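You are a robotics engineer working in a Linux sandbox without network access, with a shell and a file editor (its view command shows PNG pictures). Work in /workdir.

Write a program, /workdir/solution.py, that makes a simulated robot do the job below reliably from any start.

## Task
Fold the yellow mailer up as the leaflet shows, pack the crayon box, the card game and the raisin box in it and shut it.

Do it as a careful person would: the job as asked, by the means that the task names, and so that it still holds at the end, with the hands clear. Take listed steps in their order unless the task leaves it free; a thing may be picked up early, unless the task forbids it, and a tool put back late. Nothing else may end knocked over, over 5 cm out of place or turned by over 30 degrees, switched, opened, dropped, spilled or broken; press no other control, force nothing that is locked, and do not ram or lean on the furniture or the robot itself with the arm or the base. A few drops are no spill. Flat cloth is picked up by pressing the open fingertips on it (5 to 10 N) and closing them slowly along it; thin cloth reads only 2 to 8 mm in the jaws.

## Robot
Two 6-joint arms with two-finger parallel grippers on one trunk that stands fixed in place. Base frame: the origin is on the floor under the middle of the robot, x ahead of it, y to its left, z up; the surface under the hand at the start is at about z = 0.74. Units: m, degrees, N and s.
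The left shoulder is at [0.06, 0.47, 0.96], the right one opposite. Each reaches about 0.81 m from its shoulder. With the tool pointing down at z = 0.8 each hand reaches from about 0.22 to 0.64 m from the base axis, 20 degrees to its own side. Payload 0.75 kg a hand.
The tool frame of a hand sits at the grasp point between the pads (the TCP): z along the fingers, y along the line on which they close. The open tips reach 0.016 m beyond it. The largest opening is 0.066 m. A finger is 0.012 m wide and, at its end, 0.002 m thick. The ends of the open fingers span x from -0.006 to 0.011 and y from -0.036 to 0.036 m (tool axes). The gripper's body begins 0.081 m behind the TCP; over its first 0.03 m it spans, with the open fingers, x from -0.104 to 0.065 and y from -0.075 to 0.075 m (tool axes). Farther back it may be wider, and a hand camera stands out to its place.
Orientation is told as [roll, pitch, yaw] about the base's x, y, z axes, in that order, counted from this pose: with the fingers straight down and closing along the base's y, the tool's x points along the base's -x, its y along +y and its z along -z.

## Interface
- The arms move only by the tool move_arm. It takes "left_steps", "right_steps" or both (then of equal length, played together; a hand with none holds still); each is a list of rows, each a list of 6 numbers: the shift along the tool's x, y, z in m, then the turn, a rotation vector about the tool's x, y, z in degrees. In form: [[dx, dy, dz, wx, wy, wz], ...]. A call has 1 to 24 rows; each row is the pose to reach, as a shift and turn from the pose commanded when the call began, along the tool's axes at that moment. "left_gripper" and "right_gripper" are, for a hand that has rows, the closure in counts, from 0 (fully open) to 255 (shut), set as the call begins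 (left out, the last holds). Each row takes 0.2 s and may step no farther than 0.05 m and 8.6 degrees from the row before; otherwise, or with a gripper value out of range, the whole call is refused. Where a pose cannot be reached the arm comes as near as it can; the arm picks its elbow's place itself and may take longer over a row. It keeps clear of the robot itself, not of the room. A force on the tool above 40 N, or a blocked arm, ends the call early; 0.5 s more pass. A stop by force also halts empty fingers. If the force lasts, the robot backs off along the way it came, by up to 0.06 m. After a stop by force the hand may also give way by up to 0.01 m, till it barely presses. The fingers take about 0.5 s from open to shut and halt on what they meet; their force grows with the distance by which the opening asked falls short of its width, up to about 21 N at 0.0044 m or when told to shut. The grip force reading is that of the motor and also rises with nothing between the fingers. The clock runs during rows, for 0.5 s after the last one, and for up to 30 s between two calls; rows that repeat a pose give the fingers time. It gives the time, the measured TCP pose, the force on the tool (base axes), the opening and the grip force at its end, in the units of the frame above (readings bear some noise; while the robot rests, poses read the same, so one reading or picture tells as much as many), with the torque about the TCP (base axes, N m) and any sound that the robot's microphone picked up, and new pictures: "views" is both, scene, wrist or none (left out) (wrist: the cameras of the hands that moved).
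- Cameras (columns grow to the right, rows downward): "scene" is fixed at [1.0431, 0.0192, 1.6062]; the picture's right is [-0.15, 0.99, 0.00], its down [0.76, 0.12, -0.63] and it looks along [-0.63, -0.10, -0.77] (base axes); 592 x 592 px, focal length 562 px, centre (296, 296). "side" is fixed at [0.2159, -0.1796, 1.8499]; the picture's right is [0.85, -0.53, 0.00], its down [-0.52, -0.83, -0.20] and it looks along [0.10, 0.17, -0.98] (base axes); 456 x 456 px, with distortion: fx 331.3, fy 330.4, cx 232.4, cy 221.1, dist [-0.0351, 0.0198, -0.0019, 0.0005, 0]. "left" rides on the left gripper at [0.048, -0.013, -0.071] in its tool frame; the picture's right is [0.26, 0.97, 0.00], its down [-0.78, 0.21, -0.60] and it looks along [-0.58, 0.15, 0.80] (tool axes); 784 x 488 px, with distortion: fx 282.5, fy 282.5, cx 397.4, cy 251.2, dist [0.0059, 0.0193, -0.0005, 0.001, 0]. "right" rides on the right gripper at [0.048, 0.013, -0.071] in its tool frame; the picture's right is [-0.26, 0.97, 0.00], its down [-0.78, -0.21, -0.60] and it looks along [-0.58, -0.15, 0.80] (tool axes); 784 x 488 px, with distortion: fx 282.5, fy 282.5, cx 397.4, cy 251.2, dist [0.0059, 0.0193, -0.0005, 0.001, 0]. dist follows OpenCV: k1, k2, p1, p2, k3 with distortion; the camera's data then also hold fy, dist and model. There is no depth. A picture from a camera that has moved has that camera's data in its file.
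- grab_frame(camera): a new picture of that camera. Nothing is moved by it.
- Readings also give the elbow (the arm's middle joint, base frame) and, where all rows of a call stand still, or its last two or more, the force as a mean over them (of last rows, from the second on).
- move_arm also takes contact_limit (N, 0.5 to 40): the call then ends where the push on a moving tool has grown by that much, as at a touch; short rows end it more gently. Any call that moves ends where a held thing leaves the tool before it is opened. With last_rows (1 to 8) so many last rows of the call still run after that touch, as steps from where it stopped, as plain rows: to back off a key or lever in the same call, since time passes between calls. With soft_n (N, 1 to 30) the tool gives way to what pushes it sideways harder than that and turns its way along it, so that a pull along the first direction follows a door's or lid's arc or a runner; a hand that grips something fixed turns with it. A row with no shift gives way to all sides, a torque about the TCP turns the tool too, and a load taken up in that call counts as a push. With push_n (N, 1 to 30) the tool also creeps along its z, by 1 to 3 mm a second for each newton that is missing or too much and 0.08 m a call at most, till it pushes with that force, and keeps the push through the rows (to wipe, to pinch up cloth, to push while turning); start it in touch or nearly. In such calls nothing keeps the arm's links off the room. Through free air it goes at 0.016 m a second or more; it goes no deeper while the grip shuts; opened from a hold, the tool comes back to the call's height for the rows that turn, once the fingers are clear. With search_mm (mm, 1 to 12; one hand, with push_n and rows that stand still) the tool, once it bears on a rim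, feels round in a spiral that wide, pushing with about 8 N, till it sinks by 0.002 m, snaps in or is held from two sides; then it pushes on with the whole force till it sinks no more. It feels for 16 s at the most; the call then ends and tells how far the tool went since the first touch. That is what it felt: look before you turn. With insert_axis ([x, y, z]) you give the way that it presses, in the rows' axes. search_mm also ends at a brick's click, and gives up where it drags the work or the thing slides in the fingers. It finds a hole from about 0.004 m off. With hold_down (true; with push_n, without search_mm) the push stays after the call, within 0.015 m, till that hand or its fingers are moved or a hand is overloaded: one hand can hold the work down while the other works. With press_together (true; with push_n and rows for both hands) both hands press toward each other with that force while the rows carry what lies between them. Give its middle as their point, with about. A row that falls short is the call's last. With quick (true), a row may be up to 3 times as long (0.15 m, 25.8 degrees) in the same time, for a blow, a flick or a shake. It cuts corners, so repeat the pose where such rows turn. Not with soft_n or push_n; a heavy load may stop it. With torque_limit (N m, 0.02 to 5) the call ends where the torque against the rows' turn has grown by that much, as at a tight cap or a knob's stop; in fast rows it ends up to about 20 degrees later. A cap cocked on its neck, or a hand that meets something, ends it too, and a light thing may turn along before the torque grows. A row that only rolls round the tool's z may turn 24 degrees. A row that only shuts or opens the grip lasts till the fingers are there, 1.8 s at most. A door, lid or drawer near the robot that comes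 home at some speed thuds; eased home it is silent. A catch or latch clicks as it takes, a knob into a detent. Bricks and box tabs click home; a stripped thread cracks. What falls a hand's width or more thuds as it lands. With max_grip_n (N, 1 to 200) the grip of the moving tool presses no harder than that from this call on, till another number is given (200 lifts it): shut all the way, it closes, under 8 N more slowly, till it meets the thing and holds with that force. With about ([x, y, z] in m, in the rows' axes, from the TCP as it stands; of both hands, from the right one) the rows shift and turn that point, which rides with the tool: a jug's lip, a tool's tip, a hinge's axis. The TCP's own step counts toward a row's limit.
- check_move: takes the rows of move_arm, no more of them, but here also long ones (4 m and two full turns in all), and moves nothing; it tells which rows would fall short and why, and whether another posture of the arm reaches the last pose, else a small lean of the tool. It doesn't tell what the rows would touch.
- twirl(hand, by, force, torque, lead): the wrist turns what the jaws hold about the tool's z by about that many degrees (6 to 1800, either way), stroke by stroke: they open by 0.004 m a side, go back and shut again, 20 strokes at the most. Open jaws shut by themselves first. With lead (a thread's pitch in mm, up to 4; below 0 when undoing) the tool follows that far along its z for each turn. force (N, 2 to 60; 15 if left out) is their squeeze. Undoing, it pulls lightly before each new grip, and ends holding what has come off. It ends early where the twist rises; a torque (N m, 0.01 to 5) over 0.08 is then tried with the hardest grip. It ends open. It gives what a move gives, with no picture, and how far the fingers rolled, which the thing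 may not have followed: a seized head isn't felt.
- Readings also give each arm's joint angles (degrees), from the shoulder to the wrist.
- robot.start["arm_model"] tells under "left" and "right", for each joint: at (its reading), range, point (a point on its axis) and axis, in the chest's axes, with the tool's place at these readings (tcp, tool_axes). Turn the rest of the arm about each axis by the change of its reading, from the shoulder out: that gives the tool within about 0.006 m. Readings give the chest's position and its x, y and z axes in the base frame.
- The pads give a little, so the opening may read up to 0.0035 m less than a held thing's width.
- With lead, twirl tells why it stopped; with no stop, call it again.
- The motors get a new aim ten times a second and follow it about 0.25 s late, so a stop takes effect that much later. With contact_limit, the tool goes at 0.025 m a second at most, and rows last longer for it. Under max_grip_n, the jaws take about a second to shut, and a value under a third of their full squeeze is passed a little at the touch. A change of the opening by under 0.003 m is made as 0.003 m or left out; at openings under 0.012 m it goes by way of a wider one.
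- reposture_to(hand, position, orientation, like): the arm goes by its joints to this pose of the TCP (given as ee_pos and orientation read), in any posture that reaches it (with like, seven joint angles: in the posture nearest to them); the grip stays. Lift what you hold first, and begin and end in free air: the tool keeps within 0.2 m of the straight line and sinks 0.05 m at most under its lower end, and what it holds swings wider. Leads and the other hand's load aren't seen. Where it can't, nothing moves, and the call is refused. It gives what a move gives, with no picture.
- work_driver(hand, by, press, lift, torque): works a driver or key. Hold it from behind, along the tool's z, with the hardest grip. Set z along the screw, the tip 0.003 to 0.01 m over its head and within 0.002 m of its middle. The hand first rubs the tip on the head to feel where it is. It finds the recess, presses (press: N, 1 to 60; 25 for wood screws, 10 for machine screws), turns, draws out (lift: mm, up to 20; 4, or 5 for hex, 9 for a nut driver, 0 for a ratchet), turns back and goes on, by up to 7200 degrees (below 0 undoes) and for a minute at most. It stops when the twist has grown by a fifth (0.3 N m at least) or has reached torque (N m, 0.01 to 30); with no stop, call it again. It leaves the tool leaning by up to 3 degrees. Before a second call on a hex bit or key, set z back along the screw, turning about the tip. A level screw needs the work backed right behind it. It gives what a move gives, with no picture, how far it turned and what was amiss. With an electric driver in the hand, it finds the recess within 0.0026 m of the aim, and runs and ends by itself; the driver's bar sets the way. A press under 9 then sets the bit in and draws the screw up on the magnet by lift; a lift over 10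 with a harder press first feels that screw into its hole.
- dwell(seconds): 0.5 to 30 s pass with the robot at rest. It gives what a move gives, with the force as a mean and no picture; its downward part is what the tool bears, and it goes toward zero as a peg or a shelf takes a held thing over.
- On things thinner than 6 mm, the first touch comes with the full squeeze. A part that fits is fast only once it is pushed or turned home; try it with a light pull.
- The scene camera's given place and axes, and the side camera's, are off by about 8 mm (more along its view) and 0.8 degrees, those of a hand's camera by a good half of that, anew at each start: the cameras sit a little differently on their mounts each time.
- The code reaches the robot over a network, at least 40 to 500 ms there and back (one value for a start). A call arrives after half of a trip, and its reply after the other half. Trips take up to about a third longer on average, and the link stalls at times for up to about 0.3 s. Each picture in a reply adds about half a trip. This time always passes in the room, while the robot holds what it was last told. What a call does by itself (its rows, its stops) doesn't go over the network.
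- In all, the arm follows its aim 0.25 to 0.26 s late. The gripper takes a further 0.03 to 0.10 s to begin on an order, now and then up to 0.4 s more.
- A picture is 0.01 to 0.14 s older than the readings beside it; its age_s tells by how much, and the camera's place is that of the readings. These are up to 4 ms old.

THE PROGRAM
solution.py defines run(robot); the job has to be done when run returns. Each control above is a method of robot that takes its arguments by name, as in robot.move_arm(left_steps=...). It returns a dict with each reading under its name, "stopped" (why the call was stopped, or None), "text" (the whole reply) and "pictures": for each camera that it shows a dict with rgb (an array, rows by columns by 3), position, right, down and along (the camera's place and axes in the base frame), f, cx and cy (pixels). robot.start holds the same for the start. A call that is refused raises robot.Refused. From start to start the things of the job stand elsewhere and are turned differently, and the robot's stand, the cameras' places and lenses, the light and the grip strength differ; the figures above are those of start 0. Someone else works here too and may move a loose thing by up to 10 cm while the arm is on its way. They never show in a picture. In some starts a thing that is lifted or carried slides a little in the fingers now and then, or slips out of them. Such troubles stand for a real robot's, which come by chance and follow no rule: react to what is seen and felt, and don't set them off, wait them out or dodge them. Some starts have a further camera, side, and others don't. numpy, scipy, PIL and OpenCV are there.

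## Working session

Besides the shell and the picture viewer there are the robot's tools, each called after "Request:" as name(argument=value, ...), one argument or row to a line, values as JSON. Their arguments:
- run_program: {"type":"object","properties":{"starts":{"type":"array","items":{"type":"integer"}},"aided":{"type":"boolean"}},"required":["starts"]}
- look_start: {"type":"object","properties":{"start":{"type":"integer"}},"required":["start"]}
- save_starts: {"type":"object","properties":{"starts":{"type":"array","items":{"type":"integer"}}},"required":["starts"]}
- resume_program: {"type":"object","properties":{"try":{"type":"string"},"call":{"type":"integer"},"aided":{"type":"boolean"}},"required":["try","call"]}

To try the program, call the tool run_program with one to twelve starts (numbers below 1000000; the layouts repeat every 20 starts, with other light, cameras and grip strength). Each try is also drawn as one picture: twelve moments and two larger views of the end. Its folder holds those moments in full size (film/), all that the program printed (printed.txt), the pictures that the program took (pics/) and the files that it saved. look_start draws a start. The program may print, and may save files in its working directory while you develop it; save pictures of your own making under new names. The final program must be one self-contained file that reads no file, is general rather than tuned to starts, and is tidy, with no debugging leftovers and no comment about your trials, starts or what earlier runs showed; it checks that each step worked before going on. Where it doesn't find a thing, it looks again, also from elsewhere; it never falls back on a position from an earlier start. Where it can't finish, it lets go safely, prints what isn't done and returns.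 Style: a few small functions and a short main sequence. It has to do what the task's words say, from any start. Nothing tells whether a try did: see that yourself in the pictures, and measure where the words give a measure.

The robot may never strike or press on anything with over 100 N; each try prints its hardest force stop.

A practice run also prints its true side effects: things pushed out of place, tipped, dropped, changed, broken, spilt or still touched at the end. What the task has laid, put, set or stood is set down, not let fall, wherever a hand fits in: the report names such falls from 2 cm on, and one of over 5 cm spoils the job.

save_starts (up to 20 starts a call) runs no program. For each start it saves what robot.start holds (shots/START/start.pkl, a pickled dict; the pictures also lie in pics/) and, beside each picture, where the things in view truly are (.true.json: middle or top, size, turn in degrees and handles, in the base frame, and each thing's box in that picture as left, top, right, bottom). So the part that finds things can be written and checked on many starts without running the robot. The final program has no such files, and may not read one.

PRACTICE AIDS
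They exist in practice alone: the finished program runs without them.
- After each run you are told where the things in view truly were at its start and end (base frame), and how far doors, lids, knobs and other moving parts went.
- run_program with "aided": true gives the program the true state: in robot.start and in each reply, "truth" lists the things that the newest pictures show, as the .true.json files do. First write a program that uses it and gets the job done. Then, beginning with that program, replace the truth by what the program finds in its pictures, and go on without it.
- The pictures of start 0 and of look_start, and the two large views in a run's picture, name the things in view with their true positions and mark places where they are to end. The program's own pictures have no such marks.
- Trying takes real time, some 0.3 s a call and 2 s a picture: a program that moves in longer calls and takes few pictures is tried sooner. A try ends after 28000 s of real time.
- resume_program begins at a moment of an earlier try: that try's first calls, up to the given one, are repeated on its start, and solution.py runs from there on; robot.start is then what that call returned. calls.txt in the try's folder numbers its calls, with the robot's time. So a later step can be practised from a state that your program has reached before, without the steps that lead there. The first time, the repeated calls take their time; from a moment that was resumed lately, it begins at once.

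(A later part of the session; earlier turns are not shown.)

```bash
cd /workdir/dev; cat bot.py dbg.py
```

```text
STIFF=np.array([50,265,227,10,37,10.])
ACROSS=np.array([[0,1,0],[1,0,0],[0,0,-1.]])
class Trouble(Exception): pass
class Bot:
    KEEP=('n','cmd','want','bias','dirn','grip','cal','box','mem','load')
    def __init__(s,robot,resume=None):
        s.robot=robot; s.r=robot.start; s.log=[]; s.n=0; s.cal=new_cal(); s.box=None; s.mem={}
        s.cmd={h:pose(np.array(s.r[h+'_ee_pos'])+[0,0,0.003],DOWN) for h in HANDS}
        s.want={h:s.q(h) for h in HANDS}
        s.bias={h:np.array([0,-0.75,0.5,-0.2*SIDE[h],0.55,0.2*SIDE[h]]) for h in HANDS}
        s.dirn={h:np.zeros(6) for h in HANDS}; s.load={h:np.zeros(3) for h in HANDS}
        s.grip={h:0.066 for h in HANDS}
        if resume:
            s.log=[x for x in pickle.load(open('/workdir/runs/%s/log.pkl'%resume[0],'rb')) if x['n']<=resume[1]][-1:]
            for k in s.KEEP: setattr(s,k,copy.deepcopy(s.log[-1][k]))
            s.r={**s.log[-1]['r'],**s.r}
    def call(s,name,**kw):
        r=getattr(s.robot,name)(**kw); s.n+=1; s.r={**s.r,**r}
        return r
    def note(s,tag=''):
        r={k:v for k,v in s.r.items() if k not in('text','arm_model')}
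        if s.log and s.log[-1]['n']==s.n: s.log.pop()
        s.log.append(dict(copy.deepcopy({k:getattr(s,k) for k in s.KEEP}),tag=tag,r=r))
    def save(s): pickle.dump(s.log,open('log.pkl','wb'))
    def q(s,h): return read_joints(s.r,h)
    def true(s,h,q): return fk(h,q+s.cal[h][6:])
    def at(s,h): return s.true(h,s.q(h))
    def goal(s,h): return s.true(h,s.want[h])
    def solve(s,h,T,near=None):
        off=s.cal[h][6:]; q=ik(h,T) if near is None else ik_near(h,T,near+off)
        if q is None or np.any(q-off<LIM[:,0]+2) or np.any(q-off>LIM[:,1]-2): raise Trouble('the %s hand cannot reach %s %s'%(h,T[:3,3],q))
        return q-off
    def leg(s,h,q,T,t,swing):
        if swing: return q+(s.solve(h,T)-q)*t[:,None]
        A=s.true(h,q); out=[]
        for k in t: q=s.solve(h,lerp(A,T,k),q); out.append(q)
        return np.array(out)
    def move(s,ways,grip=None,step=0.03,turn=5.5,hold=0,free=False,swing=False,push=None,views=None,tag='',**kw):
        ways={h:(w if isinstance(w,list) else [w]) for h,w in ways.items()}; path={h:[s.want[h]] for h in ways}
        for i in range(max([len(w) for w in ways.values()],default=0)):
            to={h:w[min(i,len(w)-1)] for h,w in ways.items()}
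            n=max(span(s.true(h,path[h][-1]),to[h],step,turn) for h in ways)
            if swing: n=max([n]+[int(np.abs(s.solve(h,to[h])-path[h][-1]).max()/turn)+1 for h in ways])
            for h in ways: path[h]+=list(s.leg(h,path[h][-1],to[h],np.arange(1,n+1)/n,swing))
        rows={h:[] for h in ways}; dirs={h:[] for h in ways}
        for h in ways:
            path[h]+=path[h][-1:]*hold; d=s.dirn[h]; F0=s.load[h]; F1=s.load[h]=np.array((push or {}).get(h,(0,0,0)),float)
            if np.abs(np.diff(path[h],axis=0)).max()>40: raise Trouble('the %s wrist would flip'%h)
            if free: path[h][0]=s.q(h)
            for k,(p,q) in enumerate(zip(path[h],path[h][1:])):
                d=np.clip(d+(q-p)/0.08,-1,1); F=F0+(F1-F0)*min(1,(k+1)/2)
                give=np.degrees(jac(h,q).T@np.r_[F,np.cross(fk(h,q)[:3,2]*.016,F)]/STIFF)
                d=np.where(np.abs(q-p)<.02,np.clip(d+give/.08,-1,1),d)
                rows[h].append(fk(h,q-s.bias[h]-sag(h,q)+PLAY*d+give)); dirs[h].append(d)
        N=max([len(r) for r in rows.values()],default=1+hold)
        for h in grip or {}: rows.setdefault(h,[s.cmd[h]]*N)
        todo=[]; last=s.cmd
        for k in range(N):
            n=max(span(last[h],rows[h][k],.049,8.5) for h in rows)
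            todo+=[({h:lerp(last[h],rows[h][k],(j+1)/n) for h in rows},k) for j in range(n)]; last=todo[-1][0]
        for i in range(0,len(todo),24):
            a=dict(kw); part=todo[i:i+24]; end=i+24>=len(todo)
            for h in rows:
                a[h+'_steps']=[[float(x) for x in np.r_[D[:3,3],rotvec(D[:3,:3])]] for D in (inv(s.cmd[h])@T[h] for T,_ in part)]
                if i==0 and h in (grip or {}): s.grip[h]=grip[h]; a[h+'_gripper']=counts(grip[h])
            if views and end: a['views']=views
            r=s.call('move_arm',**a); T,k=part[-1]; s.cmd.update(T)
            for h in ways: s.want[h]=path[h][k+1]; s.dirn[h]=dirs[h][k]
            if 'short' in r['text'] or r['stopped']: print('TEXT',s.n,r['stopped'],[l for l in r['text'].split('\n') if 'short' in l])
            if r['stopped'] or 'short' in r['text']:
                for h in HANDS if r['stopped'] else rows: s.cmd[h]=read_pose(s.r,h); s.want[h]=s.q(h); s.load[h]=np.zeros(3)
                s.note(tag); raise Trouble('a move was stopped: %s'%r['stopped'])
            if free and end:
                for h in ways: s.bias[h]=s.bias[h]+0.6*np.clip(s.q(h)-s.want[h],-1,1)*(np.abs(s.dirn[h])>.99)
            s.note(tag)
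        return r
    def grab(s,*cams):
        out=[]
        for c in cams: out+=views_of({**s.r,**s.call('grab_frame',camera=c)}); s.note()
        return out
    def frame(s): return pose([s.box['x'],s.box['y'],s.box['z']-.0015],rot('z',s.box['yaw']))
    def tip(s,h,p,lean=0,back=0,turn=0,finger=0,head=0,on='base',**folds):
        """pose with a fingertip at p (mm in the flat blank) riding on a panel, as told for the right hand and mirrored for the left"""
        m=-SIDE[h]; R=np.diag([m,1,1])@rot('z',head)@rot('x',back)@rot('y',lean)@rot('z',turn)@ACROSS@np.diag([1,m,1])
        F=frames({**s.box,**{crease(h,k):a for k,a in folds.items()}})[0][crease(h,on)]
        return F@tip_at((np.array(p)*[m,1,1]-[0,0,1.5])/1e3,R,(.004,m*finger/1e3,.016))
    def where(s,h,finger=0): return apply(inv(s.frame())@s.at(h),[.004,-SIDE[h]*finger/1e3,.016])*[-SIDE[h]*1e3,1e3,1e3]
    def lag(s,h): return s.frame()[:3,:3].T@(s.at(h)-s.goal(h))[:3,3]*[-SIDE[h]*1e3,1e3,1e3]
    def force(s,h,F): return s.frame()[:3,:3]@(np.array(F)*[-SIDE[h],1,1])
def span(A,B,step,turn): return max(1,int(np.ceil(max(np.linalg.norm(A[:3,3]-B[:3,3])/step,np.linalg.norm(rotvec(A[:3,:3].T@B[:3,:3]))/turn)-1e-6)))
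def read_joints(r,h):
    q=read_q(r,h); p=ik_near(h,read_pose(r,h),q)
    return q if p is None or np.abs(p-q).max()>1.5 else p
def crease(h,name): name=name.replace('_wall','').replace('_',' '); return name if name in PANELS else h+' '+name
import copy
def truth(r): return {x['name'].replace('yellow mailer ',''):x for x in (r.get('truth') or [])}
SHORT={'front':'front wall','back':'back wall','lid':'lid','tuck':'tuck flap'}
for _h in HANDS:
    SHORT.update({_h+' '+a:_h+' '+b for a,b in (('front ear','front ear'),('back ear','back ear'),('wing','lid wing'),('outer','outer wall'),('top','wall top'),('inner','inner wall'))})
def abbr(n): return ''.join(w[0] for w in n.split()).upper() if ' ' in n else n
def true_box(b):
    T=truth(b.r); out={n:T[k]['now'] for n,k in SHORT.items() if k in T}
    if 'yellow mailer' in T: m=T['yellow mailer']; out.update(x=m['centre'][0],y=m['centre'][1],yaw=m['yaw'],tilt=m['tilt'])
    return out
def fmt(t): return ' '.join('%s=%.0f'%(abbr(n),t[n]) for n in CREASES if abs(t.get(n,0))>.6)+' | %.0f %.0f %.0f t%s'%(t.get('x',0)*1e3,t.get('y',0)*1e3,t.get('yaw',0),t.get('tilt',''))
def rep(b,tag,cams=('side',)):
    b.grab(*cams)
    print(b.n,tag,fmt(true_box(b)),' '.join('%s%s'%(h[0],b.lag(h).round(0).astype(int)) for h in HANDS))
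def use_truth(b):
    t={**b.mem.get('seen',{}),**true_box(b)}; t.pop('tilt',0); o=b.mem.setdefault('shift',{k:b.box[k]-t[k] for k in ('x','y')})
    b.box.update(t); b.box['x']+=o['x']; b.box['y']+=o['y']; b.note()
from scipy.spatial import cKDTree
def _box(x,y,z,d=8):
    g=np.stack(np.meshgrid(*[np.linspace(a,b,max(2,int((b-a)/d)+1)) for a,b in (x,y,z)]),-1).reshape(-1,3)
    return g[(np.isclose(g,[x[0],y[0],z[0]])|np.isclose(g,[x[1],y[1],z[1]])).any(1)]
def hand_parts(h,w):
    w=w*500; f=[]
    for z in np.arange(-14,-81,-6):
        a=min(6+.38*(16-z),27); t=min(2+.31*(16-z),24)
        f+=[(x,s*(w+y),z) for x in np.linspace(-a,a,6) for y in (0,t/2,t) for s in (1,-1)]
    P={'fing':np.array(f),'rail':_box((-35,35),(-75,75),(-111,-81)),'d405':_box((-104,-35),(-23,23),(-125,-81)),
       'cam':_box((32,65),(-13*SIDE[h]-15,-13*SIDE[h]+15),(-95,-64)),'wrist':_box((-35,35),(-35,35),(-235,-111),12)}
    return {k:v/1e3 for k,v in P.items()}
_G=np.argwhere(LABEL[::4,::4]>=0)[:,::-1]*4; _GL=LABEL[_G[:,1],_G[:,0]]
def clear(poses,grips,box,lim=10):
    F,_=frames(box); C=np.zeros((len(_G),3))
    for i,T in enumerate(F.values()): C[_GL==i]=apply(T,np.c_[(_G[_GL==i]-300)/1e3,np.zeros((_GL==i).sum())])
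    tree=cKDTree(C); names=list(PANELS); out=[]; W={h:{k:apply(T,v) for k,v in hand_parts(h,grips[h]).items()} for h,T in poses.items()}
    for h in W:
        for k,P in W[h].items():
            d,i=tree.query(P); j=d.argmin()
            if d[j]*1e3<lim and (k!='fing' or d[j]<.004): out.append('%s.%s~%s:%.0f'%(h[0],k,abbr(names[_GL[i[j]]]),d[j]*1e3))
            if k!='fing' and P[:,2].min()<.765: out.append('%s.%s~table:%.0f'%(h[0],k,P[:,2].min()*1e3-740))
            d=np.hypot(np.maximum(P[:,0]-.175,0),np.maximum(P[:,2]-.833,0)).min()*1e3
            if d<lim: out.append('%s.%s~plate:%.0f'%(h[0],k,d))
            d=(P[:,2]-.75-np.clip(P[:,0]-.56,-1,.3)*.9)[P[:,0]>.55]
            if len(d) and d.min()<.01: out.append('%s.%s~board'%(h[0],k))
    if len(W)==2:
        d=cKDTree(np.vstack(list(W['left'].values()))).query(np.vstack(list(W['right'].values())))[0].min()*1e3
        if d<30: out.append('hands:%.0f'%d)
    return ' '.join(out)
def rep(b,tag,cams=('side',)):
    t={}
    for c in cams: b.grab(c); t.update(true_box(b))
    b.mem['seen']=t; box={**b.box,**{k:v for k,v in t.items() if k in CREASES}}
    print(b.n,tag,fmt(t),' '.join('%s%s'%(h[0],b.lag(h).round(0).astype(int)) for h in HANDS),clear({h:b.at(h) for h in HANDS},b.grip,box))
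```

```bash
cd /workdir/dev; cat fold.py roll.py e1.py
```

```text
PRESS=11
def other(h): return HANDS[h=='left']
def cs(a): return np.array([np.cos(np.radians(a)),np.sin(np.radians(a))])
def hold(b,h,u,v,lean=15,back=0,turn=0):
    T=b.tip(h,(u,v,3),lean,back,turn)
    fly(b,{h:raised(T,.12)},grip={h:0})
    b.move({h:[raised(T,.02),raised(T,.005),raised(T,-.0015)]},hold=1)
    b.move({h:b.at(h)},hold=1,push={h:(0,0,-PRESS)})
def let_go(b,h,dz=.05): b.move({h:[b.at(h),raised(b.at(h),dz)]},step=.02)
def work(b,h,path,force=(0,0,0),**kw):
    """moves one hand with this push, which the holding hand answers"""
    k=other(h); F=b.force(h,force)
    return b.move({h:path,k:b.goal(k)},push={h:F,k:(-F[0],-F[1],-PRESS)},**kw)
def finger_at(b,h,hinge,out,gap=60,side=0):
    """pose of an open hand whose outer fingertip is r out from a crease and z up, leaning outward"""
    def at(r,z,lean=18):
        p=np.r_[np.add(hinge,np.multiply(r,out)),z]
        return b.tip(h,p,lean,0,180,-gap/2) if out[0] else b.tip(h,p,side,lean,-90,gap/2)
    return at
def edge_arc(b,h,hinge,out,length,lean):
    """sets a fingertip on the table against a flap's edge; gives the poses that follow the edge up"""
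    at=finger_at(b,h,hinge,out)
    b.move({h:at(length+7,15,lean)},free=True)
    b.move({h:at(length+7,-1.5,lean)},step=.012,hold=1)
    z=b.lag(h)[2]-1.5; arc=lambda *angles,off=0:[at(*(length*cs(a)+[off,z]),lean) for a in angles]
    work(b,h,arc(0),-3.2*np.r_[out,1],step=.004,hold=1)
    return arc
def pry(b,h,hinge,out,length,stiff=0):
    """starts a flat flap by the friction of one finger on its edge"""
    inward=-np.r_[out,0]
    fly(b,{h:finger_at(b,h,hinge,out)(length+7,100)},grip={h:.06})
    for wait in stiff or ():
        arc=edge_arc(b,h,hinge,out,length,7)
        work(b,h,arc(5,10,14),3.2*inward,step=.004,hold=1)
        if wait: b.call('dwell',seconds=wait)
        work(b,h,arc(9,3),3.2*inward,step=.004,hold=1)
        work(b,h,arc(3,off=7),step=.004); b.grab('side'); print('rest',true_box(b)['front']); use_truth(b)
    arc=edge_arc(b,h,hinge,out,length,14 if stiff else 8)
    work(b,h,arc(8,16,24),3.2*inward,step=.004); rep(b,'  24')
    work(b,h,arc(36,48),2*inward,step=.015); rep(b,'  pried')
    work(b,h,arc(48,off=30),step=.015)
def swing(b,h,hinge,out,length,start,end,force,lean=25,bend=0,over=18,wait=0,gap=60,side=0):
    """turns a started flap on, with its edge lying on the leaning finger"""
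    at=finger_at(b,h,hinge,out); over=min(over,(length*cs(start)[1]-2)/cs(lean)[0])
    tip=lambda a:length*cs(a)-over*cs(max(90-lean,a+bend))+1.5*cs(a-90)+[0,1.5]
    b.move({h:[at(length+bend+8,30,lean),at(length+bend+4,3,lean)]},step=.02)
    b.move({h:at(*tip(start),lean)},step=.008,hold=1); grip=None
    for part in np.array_split(np.arange(end,start,-12)[::-1],3):
        a=part[-1]; work(b,h,[at(*tip(a),lean) for a in part],force*np.r_[-cs(a)[1]*np.array(out),cs(a)[0]],grip=grip,step=.012,hold=1); rep(b,'  swung%d'%a)
        at=finger_at(b,h,hinge,out,gap,side); grip={h:gap/1e3}
    if wait: b.call('dwell',seconds=wait)
    work(b,h,[at(*tip(a),lean) for a in np.arange(end-12,end/2-22,-12)],step=.006)
    let_go(b,h,.06)
def ear_grip(b,h,wall,ear,slant,turn=0,at=(129,86)): return b.tip(h,(*at,1.5),90,0,turn,0,slant,'back_ear',back_wall=wall,back_ear=ear)
def pinch(b,h):
    b.move({},grip={h:0},hold=2); print('pinch',b.r[h+'_width'],b.r[h+'_finger_force'])
def fold_front(b,h):
    pry(b,h,(20,-56.5),(0,-1),64.5,(0,)); rep(b,'rest'); use_truth(b)
    swing(b,h,(60,-56.5),(0,-1),64.5,b.box['front'],138,2.5,15,wait=30,gap=30,side=20)
def fold_front_ear(b,h,turn,wall=85):
    at=lambda a,wall=wall:b.tip(h,(131,-100,1.5),0,90,turn,on='front_ear',front_ear=a,front=wall)
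    start=b.box[h+' front ear']; T=at(start,b.box['front'])
    end=next(a for a in range(152,100,-2) if path_ok(h,[at(x) for x in np.linspace(start,a,9)],b.solve(h,T),5)); print('end',end)
    fly(b,{h:raised(T,.07)},grip={h:.04}); b.move({h:T},step=.02); pinch(b,h)
    b.move({h:[at(a) for a in np.linspace(start,end,9)]},turn=8,hold=1); rep(b,'  twisted')
    b.call('dwell',seconds=30)
    b.move({h:[at(a) for a in np.linspace(end,88,5)]},turn=8,hold=1); rep(b,'  88')
    b.move({},grip={h:.03},hold=2); let_go(b,h,.06)
def fold_back_ear(b,h):
    pry(b,h,(94.8,85),(1,0),52.2); rep(b,'rest'); use_truth(b)
    swing(b,h,(94.8,85),(1,0),52.2,b.box[h+' back ear'],166,1.5,25,over=14)
def raise_back(b,h):
    """turns the back wall up by its ear and keeps it there a while, so that the lid stays off the table"""
    crank=lambda *angles:[ear_grip(b,h,a,85,43,180) for a in angles]
    fly(b,{h:raised(ear_grip(b,h,0,85,25,180),.05)},grip={h:.04})
    b.move({h:crank(0)},step=.015,hold=1); pinch(b,h)
    b.move({h:crank(14,28,42,55,68,80,90)},step=.01,hold=1,push={h:(0,0,-2)}); rep(b,'92')
    b.call('dwell',seconds=30)
    b.move({h:crank(75,60,46)},step=.012)
    b.move({},grip={h:.03},hold=2)
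    b.move({h:b.at(h)@pose([0,0,-.05])})
def push_out(b,x):
    P=np.array([(u,-10,3) for u in (-150,150)])/1e3
    slide(b,x,0,-90,P)
HIGH=(.36,-.2,.96,80,25,75)
def peek(b,tag):
    fly(b,both(HIGH),hold=1); rep(b,tag,('side','scene','left','right')); use_truth(b)
def back_crank(b,h): return lambda a,slant=53:ear_grip(b,h,a,88,slant,0,(119,99))
def stand_back(b,h):
    """turns the back wall upright by its ear and presses that on the base, which holds the box too"""
    grip=back_crank(b,h); a0=b.box['back']
    fly(b,{h:raised(grip(a0,35),.05)},grip={h:.04})
    b.move({h:grip(a0,50)},step=.015,hold=1); pinch(b,h)
    b.move({h:[grip(a) for a in np.linspace(a0,91,5)[1:]]},step=.01,hold=1,push={h:(0,0,-3)})
    b.move({h:b.at(h)},hold=1,push={h:(0,0,-PRESS)}); rep(b,'pressed',('side','scene'))
def stand_front(b,h):
    at=lambda a:b.tip(h,(94.8,*(np.array([-56.5,1.5])+30*cs(180-a)+42*cs(90-a))),0,15,0); a0=b.box['front']
    b.move({},grip={h:.03},hold=2); rep(b,'released',('side','scene'))
    b.move({h:[raised(at(a0),.015),at(a0)]},step=.015,hold=1); pinch(b,h)
    for F in (5,12):
        b.move({h:at(89)},step=.002,hold=1,push={h:(0,0,-F)}); print(b.r[h+'_contact_force']); rep(b,'front%d'%F,('side','scene',h))
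def snd(r): return [l for l in r['text'].split('\n') if 'ound' in l or 'click' in l]
def wall_pose(b,h): return lambda u,z,lean=32,gap=0:b.tip(h,(u,-18,z),lean,20,180,gap/2)
def lift_side(b,h):
    at=lambda u,z,lean=35,gap=66:b.tip(h,(u,-18,z),lean,20,180,-gap/2)
    fly(b,{h:at(252,80)},grip={h:.066})
    b.move({h:[at(248,30),at(244,8)]},step=.02)
    b.move({h:[at(215,9),at(195,14),at(178,24),at(170,40),at(160,55)]},step=.012,hold=1,push={h:b.force(h,(-1,0,.5))}); rep(b,'under')
    b.move({h:[at(200,20),at(240,20),at(255,40)]},step=.02)
def raise_side(b,h):
    at=wall_pose(b,h); go=lambda way,F,**kw:work(b,h,way,F,hold=1,**kw)
    fly(b,{h:at(245,45)},grip={h:0}); rep(b,'start')
    go([at(232,20),at(205,22),at(180,26)],(-.7,0,0),step=.012); rep(b,'under')
    go([at(170,34),at(157,50)],(-1.2,0,.5),step=.008); rep(b,'35')
    go([at(140,65),at(118,77)],(-1.3,0,0),step=.008); rep(b,'70')
    go([at(100,82)],(-1.3,0,0),step=.008); rep(b,'90')
    go([at(83,81,32,28)],(-1.5,0,-1),grip={h:.028},step=.006); rep(b,'over')
    go([at(79,73,32,28),at(76,65,32,28)],(-1.5,0,-2),step=.006); rep(b,'top')
def tuck_side(b,h):
    at=wall_pose(b,h); go=lambda way,F,**kw:b.move({h:way},hold=1,push={h:b.force(h,F)},**kw)
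    fly(b,{h:at(175,115,32,28)},grip={h:.028}); rep(b,'start')
    go([at(160,85,32,28),at(120,84,32,28)],(-.7,0,0),step=.012); rep(b,'70')
    go([at(83,81,32,28)],(-1.3,0,-.5),step=.008); rep(b,'over')
    go([at(79,73,32,28),at(76,65,32,28)],(-1.5,0,-2),step=.006); rep(b,'top')
    go([at(74,52,16,28)],(-.5,0,-2),turn=2); rep(b,'16')
    go([at(73,33,0,28)],(0,0,-2),turn=3); rep(b,'0')
def run(robot):
    b=Bot(robot,('049_start16',255)); h,k='right','left'
    try:
        use_truth(b); hold(b,k,35,20,22,0,100); lift_side(b,h); use_truth(b); raise_side(b,h)
        at=wall_pose(b,h); work(b,h,[at(83,85,32,28),at(120,95,32,28),at(175,100,32,28),at(200,130,32,28)],step=.015); rep(b,'rest'); use_truth(b)
        let_go(b,k,.12); stand_back(b,k); use_truth(b)
        tuck_side(b,h); use_truth(b)
        b.move({k:back_crank(b,k)(88)},step=.003,hold=1); rep(b,'eased',('side','scene'))
        r=b.move({h:at(90.5,33,0,9)},grip={h:0},step=.004,hold=5,max_grip_n=9); print(snd(r),b.r[h+'_width']); rep(b,'shut',('side','scene')); use_truth(b)
        stand_front(b,k)
    finally: b.save()
```

```bash
cd /workdir/dev; cat kin.py vis.py steps.py find.py mk mont
```

```text
import numpy as np, cv2, pickle, os
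from scipy.spatial.transform import Rotation as Rot
np.set_printoptions(precision=4,suppress=True,linewidth=170)
HANDS=('left','right')
SIDE={'left':1.0,'right':-1.0}
DOWN=np.diag([-1.0,1.0,-1.0])
def rot(axis,deg):
    a=np.radians(deg); c,s=np.cos(a),np.sin(a)
    if axis=='x': return np.array([[1,0,0],[0,c,-s],[0,s,c]])
    if axis=='y': return np.array([[c,0,s],[0,1,0],[-s,0,c]])
    return np.array([[c,-s,0],[s,c,0],[0,0,1]])
def pose(p,R=None):
    T=np.eye(4); T[:3,3]=p
    if R is not None: T[:3,:3]=R
    return T
def inv(T): return pose(-T[:3,:3].T@T[:3,3],T[:3,:3].T)
def apply(T,P): return np.asarray(P,float)@T[:3,:3].T+T[:3,3]
def rotvec(R): return Rot.from_matrix(R).as_rotvec(degrees=True)
def from_rpy(o): return Rot.from_euler('xyz',o,degrees=True).as_matrix()@DOWN
def to_rpy(R): return Rot.from_matrix(R@DOWN).as_euler('xyz',degrees=True)
def read_pose(r,h): return pose(r[h+'_ee_pos'],from_rpy(r[h+'_orientation']))
def read_q(r,h):
    q=r[h+'_joint angles']; s=SIDE[h]
    return np.array([-s*q[0],q[1],q[3],-s*q[4],q[5],-s*q[6]])
WRIST_TO_TCP=0.1997
TOOL=np.array([[0,0,1.],[0,1,0],[-1,0,0]])
def fk(h,q,chain=False):
    S=np.array([0.06,0.47*SIDE[h],0.96])
    R1=rot('z',q[0]); R2=R1@rot('y',q[1]); E=S+R2@[0.06,0,0.3]
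    R3=R2@rot('y',q[2]-90); W=E+R3@[0.3,0,0]
    R4=R3@rot('x',q[3]); R5=R4@rot('y',q[4]); R6=R5@rot('x',q[5])
    T=pose(W+R6[:,0]*WRIST_TO_TCP,R6@TOOL)
    if chain: return T,[S,S,E,W,W,W],[R1[:,2],R1[:,1],R1[:,1],R3[:,0],R4[:,1],R5[:,0]]
    return T
def jac(h,q):
    T,P,A=fk(h,q,True)
    return np.array([np.r_[np.cross(a,T[:3,3]-p),a] for p,a in zip(P,A)]).T
LIM=np.array([[-175,175],[-104,70],[2,178],[-175,175],[-105,126],[-175,175]])
def ik(h,T):
    S=np.array([0.06,0.47*SIDE[h],0.96]); d=T[:3,3]-T[:3,2]*WRIST_TO_TCP-S
    r=np.hypot(d[0],d[1]); L=np.linalg.norm(d); a=np.hypot(.06,.3); b=0.3
    if L>a+b-1e-4: return None
    up=np.arctan2(r,d[2])-np.arccos((a*a+L*L-b*b)/(2*a*L))
    bend=np.pi-np.arccos((a*a+b*b-L*L)/(2*a*b)); off=np.arctan2(.06,.3)
    q=np.degrees([np.arctan2(d[1],d[0]),up-off,bend+off])
    M=(rot('z',q[0])@rot('y',q[1]+q[2]-90)).T@T[:3,:3]@TOOL.T
    return np.r_[q,np.degrees([np.arctan2(M[1,0],-M[2,0]),np.arccos(np.clip(M[0,0],-1,1)),np.arctan2(M[0,1],M[0,2])])]
def reachable(h,T,m=3):
    q=ik(h,T)
    return q is not None and np.all(q>LIM[:,0]+m) and np.all(q<LIM[:,1]-m) and q[2]>22
def lerp(A,B,t):
    w=rotvec(A[:3,:3].T@B[:3,:3])
    return pose(A[:3,3]+t*(B[:3,3]-A[:3,3]),A[:3,:3]@Rot.from_rotvec(w*t,degrees=True).as_matrix())
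def aim(head,lean,roll=0.0):
    """tool leaning by lean from straight down so that the tip leads towards azimuth head; roll 0 has the fingers side by side, hand camera underneath"""
    return rot('z',head)@rot('y',-lean)@DOWN@rot('z',roll)
def ik_near(h,T,q0):
    q=ik(h,T)
    if q is None: return None
    alt=q+[0,0,0,180,-2*q[4],180]; best=None
    for c in (q,alt):
        c=c.copy(); c[[3,5]]=q0[[3,5]]+(c[[3,5]]-q0[[3,5]]+180)%360-180
        if best is None or np.abs(c-q0).sum()<np.abs(best-q0).sum(): best=c
    return best
def path_ok(h,poses,q0,m=2):
    for T in poses:
        q=ik_near(h,T,q0)
        if q is None or np.any(q<LIM[:,0]+m) or np.any(q>LIM[:,1]-m) or np.abs(q-q0).max()>40: return False
        q0=q
    return True
PLAY=np.array([0.12,0.83,0.45,0.33,0.28,0.35])
SAG=np.array([0,0.24,-0.22,1.3,0.6,9.0])
def sag(h,q):
    T,P,A=fk(h,q,True); S,E,W=P[0],P[2],P[3]; G=W+T[:3,2]*0.08
    loads=[((S+E)/2,7.8,2),((E+W)/2,5.9,4),(G,8.8,6),(G-T[:3,0]*0.06,1.5,6)]
    return SAG*np.array([sum(np.cross(p-P[j],[0,0,-w])@A[j] for p,w,n in loads if j<n) for j in range(6)])
def tip_at(p,R,off=(0,0,0.016)): return pose(np.asarray(p)-R@np.asarray(off),R)
def counts(w): return int(np.clip(round(255*(1-w/0.066)),0,255))
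STIFF=np.array([50,265,227,10,37,10.])
from scipy.ndimage import map_coordinates
TABLE=0.74
def mirror(P): return P+[(-u,v) for u,v in P[::-1]]
def panels():
    ear=[(94.8,59),(143,59),(147,63),(147,103),(122,117.5),(94.8,119)]
    out={'base':(None,(0,0),(0,1),mirror([(98.3,-56.5),(98.3,56.5)])),
         'front':('base',(0,-56.5),(0,-1),mirror([(4,-111.5),(9,-115),(11,-121),(94.8,-121),(94.8,-56.5)])),
         'back':('base',(0,56.5),(0,1),mirror([(94.8,56.5),(94.8,121.7)])),
         'lid':('back',(0,121.7),(0,1),mirror([(88,121.7),(88,231)])),
         'tuck':('lid',(0,231),(0,1),mirror([(82,231),(82,266),(80.5,275),(76,283.5),(68,288),(60,289.4)]))}
    for h,s in (('left',-1),('right',1)):
        for name,parent,u,outline in (
            ('front ear','front',94.8,[(u,-v) for u,v in ear]),('back ear','back',94.8,ear),
            ('wing','lid',87,[(87,125),(96.5,126.2),(109.5,132),(123,144),(142.5,170),(142.5,204.2),(87,224.3)]),
            ('outer','base',98.3,[(98.3,-57.5),(163.4,-57.5),(163.4,57.5),(98.3,57.5)]),
            ('top',h+' outer',163.4,[(163.4,-53.5),(170,-53.5),(170,53.5),(163.4,53.5)]),
            ('inner',h+' top',170,[(170,-53.5),(232.8,-50.5),(232.8,50.5),(170,53.5)])):
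            out[h+' '+name]=(parent,(s*u,0),(s,0),[(s*u,v) for u,v in outline])
    return out
PANELS=panels(); CREASES=list(PANELS)[1:]
def outline_points():
    rows=[]; label=np.full((600,600),-1,'i2')
    for i,(_,_,_,P) in enumerate(PANELS.values()):
        P=np.array(P,float); cv2.fillPoly(label,[np.round(P+300).astype('i4')],i)
        sense=np.sign(cv2.contourArea(P.astype('f4'),True))
        for a,b in zip(P,np.roll(P,-1,0)):
            L=np.linalg.norm(b-a); t=(b-a)/max(L,1e-9)
            rows+=[np.r_[i,(a+t*s)/1e3,0,sense*t[1],-sense*t[0],0] for s in np.arange(3,L-2,4)]
    rows=np.array(rows)
    return rows[:,0].astype(int),rows[:,1:4],rows[:,4:],label
EDGE_PANEL,EDGE_POINT,EDGE_OUT,LABEL=outline_points()
def screw(axis,point,deg):
    R=Rot.from_rotvec(np.asarray(axis)*deg,degrees=True).as_matrix()
    return pose(point-R@point,R)
def frames(box):
    """mid-plane frame and crease of each panel"""
    F={'base':pose([box['x'],box['y'],box['z']],rot('z',box['yaw']))}; axes={}
    for n in CREASES:
        parent,p,d,_=PANELS[n]; a=np.array([d[1],-d[0],0.]); p=np.r_[p,0]/1e3
        F[n]=F[parent]@screw(a,p,box[n]); axes[n]=(F[parent][:3,:3]@a,apply(F[parent],p))
    return F,axes
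def chain(n): return [] if n=='base' else chain(PANELS[n][0])+[n]
CARRIES={c:np.array([c in chain(n) for n in PANELS]) for c in CREASES}
class View:
    def __init__(s,name,pic,q=None):
        s.name,s.q=name,q; s.K=np.array([[pic['f'],0,pic['cx']-.5],[0,pic.get('fy',pic['f']),pic['cy']-.5],[0,0,1]])
        s.rgb=cv2.undistort(np.ascontiguousarray(pic['rgb']),s.K,np.array(pic.get('dist',[0]*5),float))
        U,_,V=np.linalg.svd(np.array([pic['right'],pic['down'],pic['along']]).T); s.told=pose(pic['position'],U@V)
        f=cv2.GaussianBlur(s.rgb.astype('f4'),(0,0),.7); s.yellow=np.minimum(f[...,0],f[...,1])-f[...,2]; s.light=f.sum(-1)
    def place(s,cal):
        x=cal[s.name]; C=s.told@pose(x[:3]/1e3,Rot.from_rotvec(x[3:6],degrees=True).as_matrix())
        s.C=C if s.q is None else fk(s.name,s.q+x[6:])@inv(fk(s.name,s.q))@C
    def project(s,P):
        Q=apply(inv(s.C),P)@s.K.T
        return Q[...,:2]/np.maximum(Q[...,2:],1e-4)
    def rays(s,px): return np.c_[px,np.ones(len(px))]@np.linalg.inv(s.K).T@s.C[:3,:3].T
    def sample(s,im,px): return map_coordinates(im,[px[...,1],px[...,0]],order=1)
def hits(view,F,px):
    """whether the rays through these pixels meet the card"""
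    D=view.rays(px); hit=np.zeros(len(px),bool)
    for i,T in enumerate(F.values()):
        o=apply(inv(T),view.C[:3,3]); d=D@T[:3,:3]; t=-o[2]/(d[:,2]+1e-12)
        uv=np.clip(np.round((o[:2]+t[:,None]*d[:,:2])*1e3+300),0,599).astype(int)
        hit|=(t>0)&(LABEL[uv[:,1],uv[:,0]]==i)
    return hit
def edges(view,F,reach):
    """silhouette points of the model and how far off the yellow ends in the picture"""
    T=np.array(list(F.values()))[EDGE_PANEL]; R=T[:,:3,:3]; up=R[:,:,2]
    P=np.einsum('nij,nj->ni',R,EDGE_POINT)+T[:,:3,3]; out=np.einsum('nij,nj->ni',R,EDGE_OUT)
    m=np.cross(np.cross(up,out),P-view.C[:3,3]); m*=np.sign((m*out).sum(1))[:,None]/np.linalg.norm(m,axis=1)[:,None]
    P=P+up*.0015*np.sign((m*up).sum(1))[:,None]; p=view.project(P); H,W=view.light.shape
    n=m@view.C[:3,:2]; n/=np.linalg.norm(n,axis=1)[:,None]; gain=((view.project(P+m*1e-3)-p)*n).sum(1)
    i=np.flatnonzero((apply(inv(view.C),P)[:,2]>.03)&(p>5).all(1)&(p<[W-5,H-5]).all(1))
    i=i[~hits(view,F,p[i]+3*n[i])&~hits(view,F,p[i]+(3+reach*gain[i,None]/2)*n[i])]
    L=np.clip(reach*gain[i],2.5,40); s=np.arange(-44,44.1,.5)[None if reach>5 else slice(56,121)].ravel()
    G=p[i,None]+s[None,:,None]*n[i,None]; y=view.sample(view.yellow,G); b=view.sample(view.light,G)
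    g=(y[:,5:-9]-y[:,9:-5])*((y[:,:-14]>.17*(b[:,:-14]+30))&(y[:,14:]<.12*(b[:,14:]+30))&(b[:,14:]>.55*b[:,:-14]))
    s=s[7:-7]; k=np.argmax(g*np.exp(-.5*(s/L[:,None])**2)*(np.abs(s)<1.5*L[:,None]),1); j=np.arange(len(i))
    w=np.maximum(y[:,5:-9]-y[:,9:-5],0)**2*(np.abs(s-s[k,None])<1.6)
    ok=(g[j,k]>8)&(np.abs(s[k])<1.5*L); d=(w*s).sum(1)/(w.sum(1)+1e-9); i=i[ok]
    return P[i],m[i],d[ok]/gain[i],gain[i],EDGE_PANEL[i]
CAL_SD={'hand':np.array([4,4,4,.5,.5,.5,.5,.3,.3,1.5,1.5,1.5]),'fixed':np.array([8,8,12,.8,.8,.8])}
def lever(P,m,axis,point): return np.cross(axis,P-point).__mul__(m).sum(1)*17.453
def fit(views,box,sd,cal,tune=(),reaches=(20,12,8,5,3,3),info=None):
    """Gauss-Newton fit of the box entries named in sd, and of the cameras named in tune, to the yellow outline (mm, degrees)"""
    keys=list(sd); box=dict(box); unit=np.array([1e-3 if k in tuple('xyz') else 1 for k in keys])
    at={c:len(keys)+sum(len(cal[k]) for k in tune[:i]) for i,c in enumerate(tune)}
    prior=np.concatenate([[sd[k] for k in keys]]+[CAL_SD['hand' if c in HANDS else 'fixed'] for c in tune])**-2.0
    x=np.concatenate([np.zeros(len(keys))]+[cal[c] for c in tune]); start=np.array([box[k] for k in keys])
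    for reach in reaches:
        F,axes=frames(box); A=np.diag(prior); g=-prior*x; seen=[]
        for v in views:
            v.place(cal); P,m,d,gain,panel=edges(v,F,reach); J=np.zeros((len(P),len(x)))
            for j,k in enumerate(keys):
                J[:,j]=m[:,'xyz'.index(k)] if k in tuple('xyz') else lever(P,m,[0,0,1],F['base'][:3,3]) if k=='yaw' else lever(P,m,*axes[k])*CARRIES[k][panel]
            own=-np.column_stack([m@v.C[:3,:3]]+[lever(P,m,a,v.C[:3,3]) for a in v.C[:3,:3].T])
            if v.name in tune:
                j=at[v.name]; J[:,j:j+6]=own
                if v.q is not None: J[:,j+6:j+12]=-np.column_stack([lever(P,m,a,p) for p,a in zip(*fk(v.name,v.q,True)[1:])])
            noise=np.hypot(np.hypot(.6/gain,.6),reach/6); w=.2/noise**2/(1+(d/(1.5*noise))**2)
            B=own.T@(own*w[:,None])+np.diag(np.array([.4]*3+[.08]*3)**-2); X=J.T@(own*w[:,None])@np.linalg.inv(B)
            A+=J.T@(J*w[:,None])-X@(own.T@(J*w[:,None])); g+=J.T@(w*d)-X@(own.T@(w*d)); seen.append((d,panel,P,m,gain))
        x=x+np.linalg.solve(A,g); box.update(zip(keys,start+x[:len(keys)]*unit))
        for c in tune: cal[c]=x[at[c]:at[c]+len(cal[c])]
    if info is not None: info.update(seen=seen,sd=np.sqrt(np.diag(np.linalg.inv(A))))
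    return box
def flat(x,y,yaw): return dict({c:0.0 for c in CREASES},x=x,y=y,z=TABLE+.0015,yaw=yaw)
def new_cal(): return {'left':np.zeros(12),'right':np.zeros(12),'scene':np.zeros(6),'side':np.zeros(6)}
def views_of(r): return [View(c,p,read_joints(r,c) if c in HANDS else None) for c,p in r['pictures'].items()]
def draw(v,box,cal,reach=3):
    v.place(cal); F,_=frames(box); im=v.rgb.copy()
    for n,T in F.items():
        P=apply(T,np.c_[np.array(PANELS[n][3])/1e3,np.zeros(len(PANELS[n][3]))])
        if (apply(inv(v.C),P)[:,2]>.02).all(): cv2.polylines(im,[np.round(v.project(P)*8).astype('i4')],True,(0,0,255),1,cv2.LINE_AA,3)
    P,m,d,gain,_=edges(v,F,reach)
    for p in v.project(P+m*d[:,None]/1e3): im[int(np.clip(p[1]+.5,0,im.shape[0]-1)),int(np.clip(p[0]+.5,0,im.shape[1]-1))]=(255,0,0)
    return im
def side_pose(h,x,y,z,head,lean,roll):
    """a pose told for the right hand, mirrored for the left"""
    m=-SIDE[h]; return pose([x,m*y,z],aim(m*head,lean,m*roll))
LOOK=(.33,-.2,.92,80,25,75)
SURVEY=[(.33,-.25,.95,85,28,-30),(.42,-.14,.84,110,40,0),(.30,-.14,.84,30,10,-100),(.42,-.17,.85,120,45,90),(.30,-.15,.84,85,30,90),
        (.29,-.15,.87,10,20,-20),(.36,-.14,.84,60,5,130),LOOK]
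def both(spec): return {h:side_pose(h,*spec) for h in HANDS}
def fly(b,ways,**kw): return b.move(ways,swing=True,free=True,step=.045,turn=8,**kw)
def survey(b):
    views=[]
    for spec in SURVEY: views+=views_of(fly(b,both(spec),hold=1,views='wrist'))
    fixed=b.grab(*[c for c in ('scene','side') if c in b.robot.start['pictures']])
    b.box=find_blank(views+fixed,b.cal)
    b.box=fit(views+fixed,b.box,dict(x=20,y=20,z=2,yaw=5),b.cal,HANDS+tuple(v.name for v in fixed),(30,20,12,8,5,3,3))
    b.note()
def look_flat(b):
    views=views_of(fly(b,both(LOOK),hold=1,views='wrist'))
    b.box=fit(views,dict(find_blank(views,b.cal),z=b.box['z']),dict(x=20,y=20,yaw=5),b.cal); b.note()
def shoulder(h): return np.array([.06,.47*SIDE[h],.96])
def pressing(h,p,lean=15):
    d=p-shoulder(h); return tip_at(p,aim(np.degrees(np.arctan2(d[1],d[0])),lean,-90*SIDE[h]))
def wrap(a): return (a+180)%360-180
def raised(T,dz): return pose([0,0,dz])@T
def slide(b,x,y,yaw,P=None):
    """drags the flat blank towards this place with a fingertip of each hand"""
    turn=wrap(yaw-b.box['yaw']); A=b.frame(); inner=cv2.erode((LABEL>=0).astype('u1'),np.ones((35,35)))
    uv=np.argwhere(inner[::15,::15])[:,::-1]*15-300; P=np.c_[uv,np.full(len(uv),3)]/1e3 if P is None else P
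    for part in np.array([1,.75,.5,.3])*min(1,55/max(abs(turn),1)):
        way=[pose(A[:3,3]+t*np.array([x-A[0,3],y-A[1,3],0]),rot('z',b.box['yaw']+t*turn)) for t in np.linspace(0,part,5)]
        Q=np.array([apply(T,P) for T in way]); cost={}
        for h in HANDS:
            far=np.linalg.norm((Q-shoulder(h))[...,:2],axis=-1).max(0)
            cost[h]=((Q[...,:2]-[.33,.15*SIDE[h]])**2).sum(-1).max(0)+(far>.58)+(Q[...,0].min(0)<.255)+(Q[...,0].max(0)>.48)
        total=cost['left'][:,None]+cost['right']+((Q[:,:,None,1]-Q[:,None,:,1]).min(0)<.17)
        if total.min()<1: break
    else: raise Trouble('the blank is out of reach')
    tracks={h:Q[:,k] for h,k in zip(HANDS,np.unravel_index(total.argmin(),total.shape))}
    ways={h:[pressing(h,p) for p in tracks[h]] for h in HANDS}
    fly(b,{h:raised(ways[h][0],.025) for h in HANDS},grip={h:0 for h in HANDS})
    b.move({h:raised(ways[h][0],-.003) for h in HANDS},step=.012,hold=1)
    print('touch',[((b.at(h)-ways[h][0])[:3,3]*1e3).round(1) for h in HANDS])
    pull={h:tracks[h][-1]-tracks[h][0] for h in HANDS}
    b.move({h:[raised(T,-.001) for T in ways[h][1:]] for h in HANDS},step=.02,hold=1,push={h:1.5*pull[h]/(np.linalg.norm(pull[h])+.005)+[0,0,-4] for h in HANDS})
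    print('lag',[((b.at(h)-ways[h][-1])[:3,3]*1e3).round(1) for h in HANDS],'aim',way[-1][:2,3],b.box['yaw']+part*turn)
    b.move({h:[b.at(h),raised(b.at(h),.03)] for h in HANDS},step=.015)
def square(b,x,y):
    for _ in range(8):
        if np.hypot(b.box['x']-x,b.box['y']-y)<.01 and abs(wrap(b.box['yaw']+90))<3: return
        slide(b,x,y,-90); look_flat(b); print(fmt(b.box),'true',fmt(true_box(b)))
    raise Trouble('the blank would not be squared up')
GRID=0.005
GX,GY=np.meshgrid(np.arange(-.1,.9,GRID),np.arange(-.7,.7,GRID),indexing='ij')
def from_above(view,cal,height):
    """pixels of the table grid at this height, and which of them lie in the picture"""
    view.place(cal); P=np.stack([GX,GY,0*GX+height],-1); px=view.project(P)
    return px,(apply(inv(view.C),P)[...,2]>.03)&(view.sample(view.light,px)>10)
def find_blank(views,cal):
    votes=np.zeros(GX.shape,'f4'); seen=np.zeros(GX.shape,'f4')
    for v in views:
        px,ok=from_above(v,cal,TABLE+.003); y=v.sample(v.yellow,px); b=v.sample(v.light,px); card=ok&(y>.17*(b+30))
        if card.sum()<50: continue
        bare=ok&~card&(b>.9*np.median(b[card])); votes+=card*1.-bare; seen+=card|bare
    votes/=np.maximum(seen,1); a=np.arange(-62,63)*GRID*1e3; P=np.stack(np.meshgrid(a,a,indexing='ij'),-1); best=(-1,)
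    for yaw in range(-180,180,4):
        uv=np.clip(np.round(P@rot('z',yaw)[:2,:2]+300),0,599).astype(int); shape=(LABEL[uv[...,1],uv[...,0]]>=0).astype('f4')
        score=cv2.filter2D(votes,-1,2*shape-cv2.dilate(shape,np.ones((9,9))),borderType=cv2.BORDER_CONSTANT)/shape.sum()
        k=np.unravel_index(score.argmax(),score.shape); best=max(best,(score[k],GX[k],GY[k],yaw))
    return flat(*best[1:]) if best[0]>.3 else None
#!/bin/bash
cd /workdir/dev && cat kin.py vis.py find.py bot.py dbg.py steps.py fold.py roll.py "$@" > ../solution.py
#!/usr/bin/env python3
# mont cols scale files...
import sys
from PIL import Image, ImageDraw
c=int(sys.argv[1]); k=float(sys.argv[2]); fs=sys.argv[3:]
ims=[Image.open(f).convert('RGB') for f in fs]; ims=[i.resize((int(i.width*k),int(i.height*k)),Image.LANCZOS) for i in ims]
w=max(i.width for i in ims); h=max(i.height for i in ims)
W=Image.new('RGB',(w*c,h*((len(ims)+c-1)//c)))
for n,(i,f) in enumerate(zip(ims,fs)):
    ImageDraw.Draw(i).text((3,3),f.split('/')[-1],fill=(255,0,0)); W.paste(i,((n%c)*w,(n//c)*h))
W.save('/workdir/v/a.png')
```

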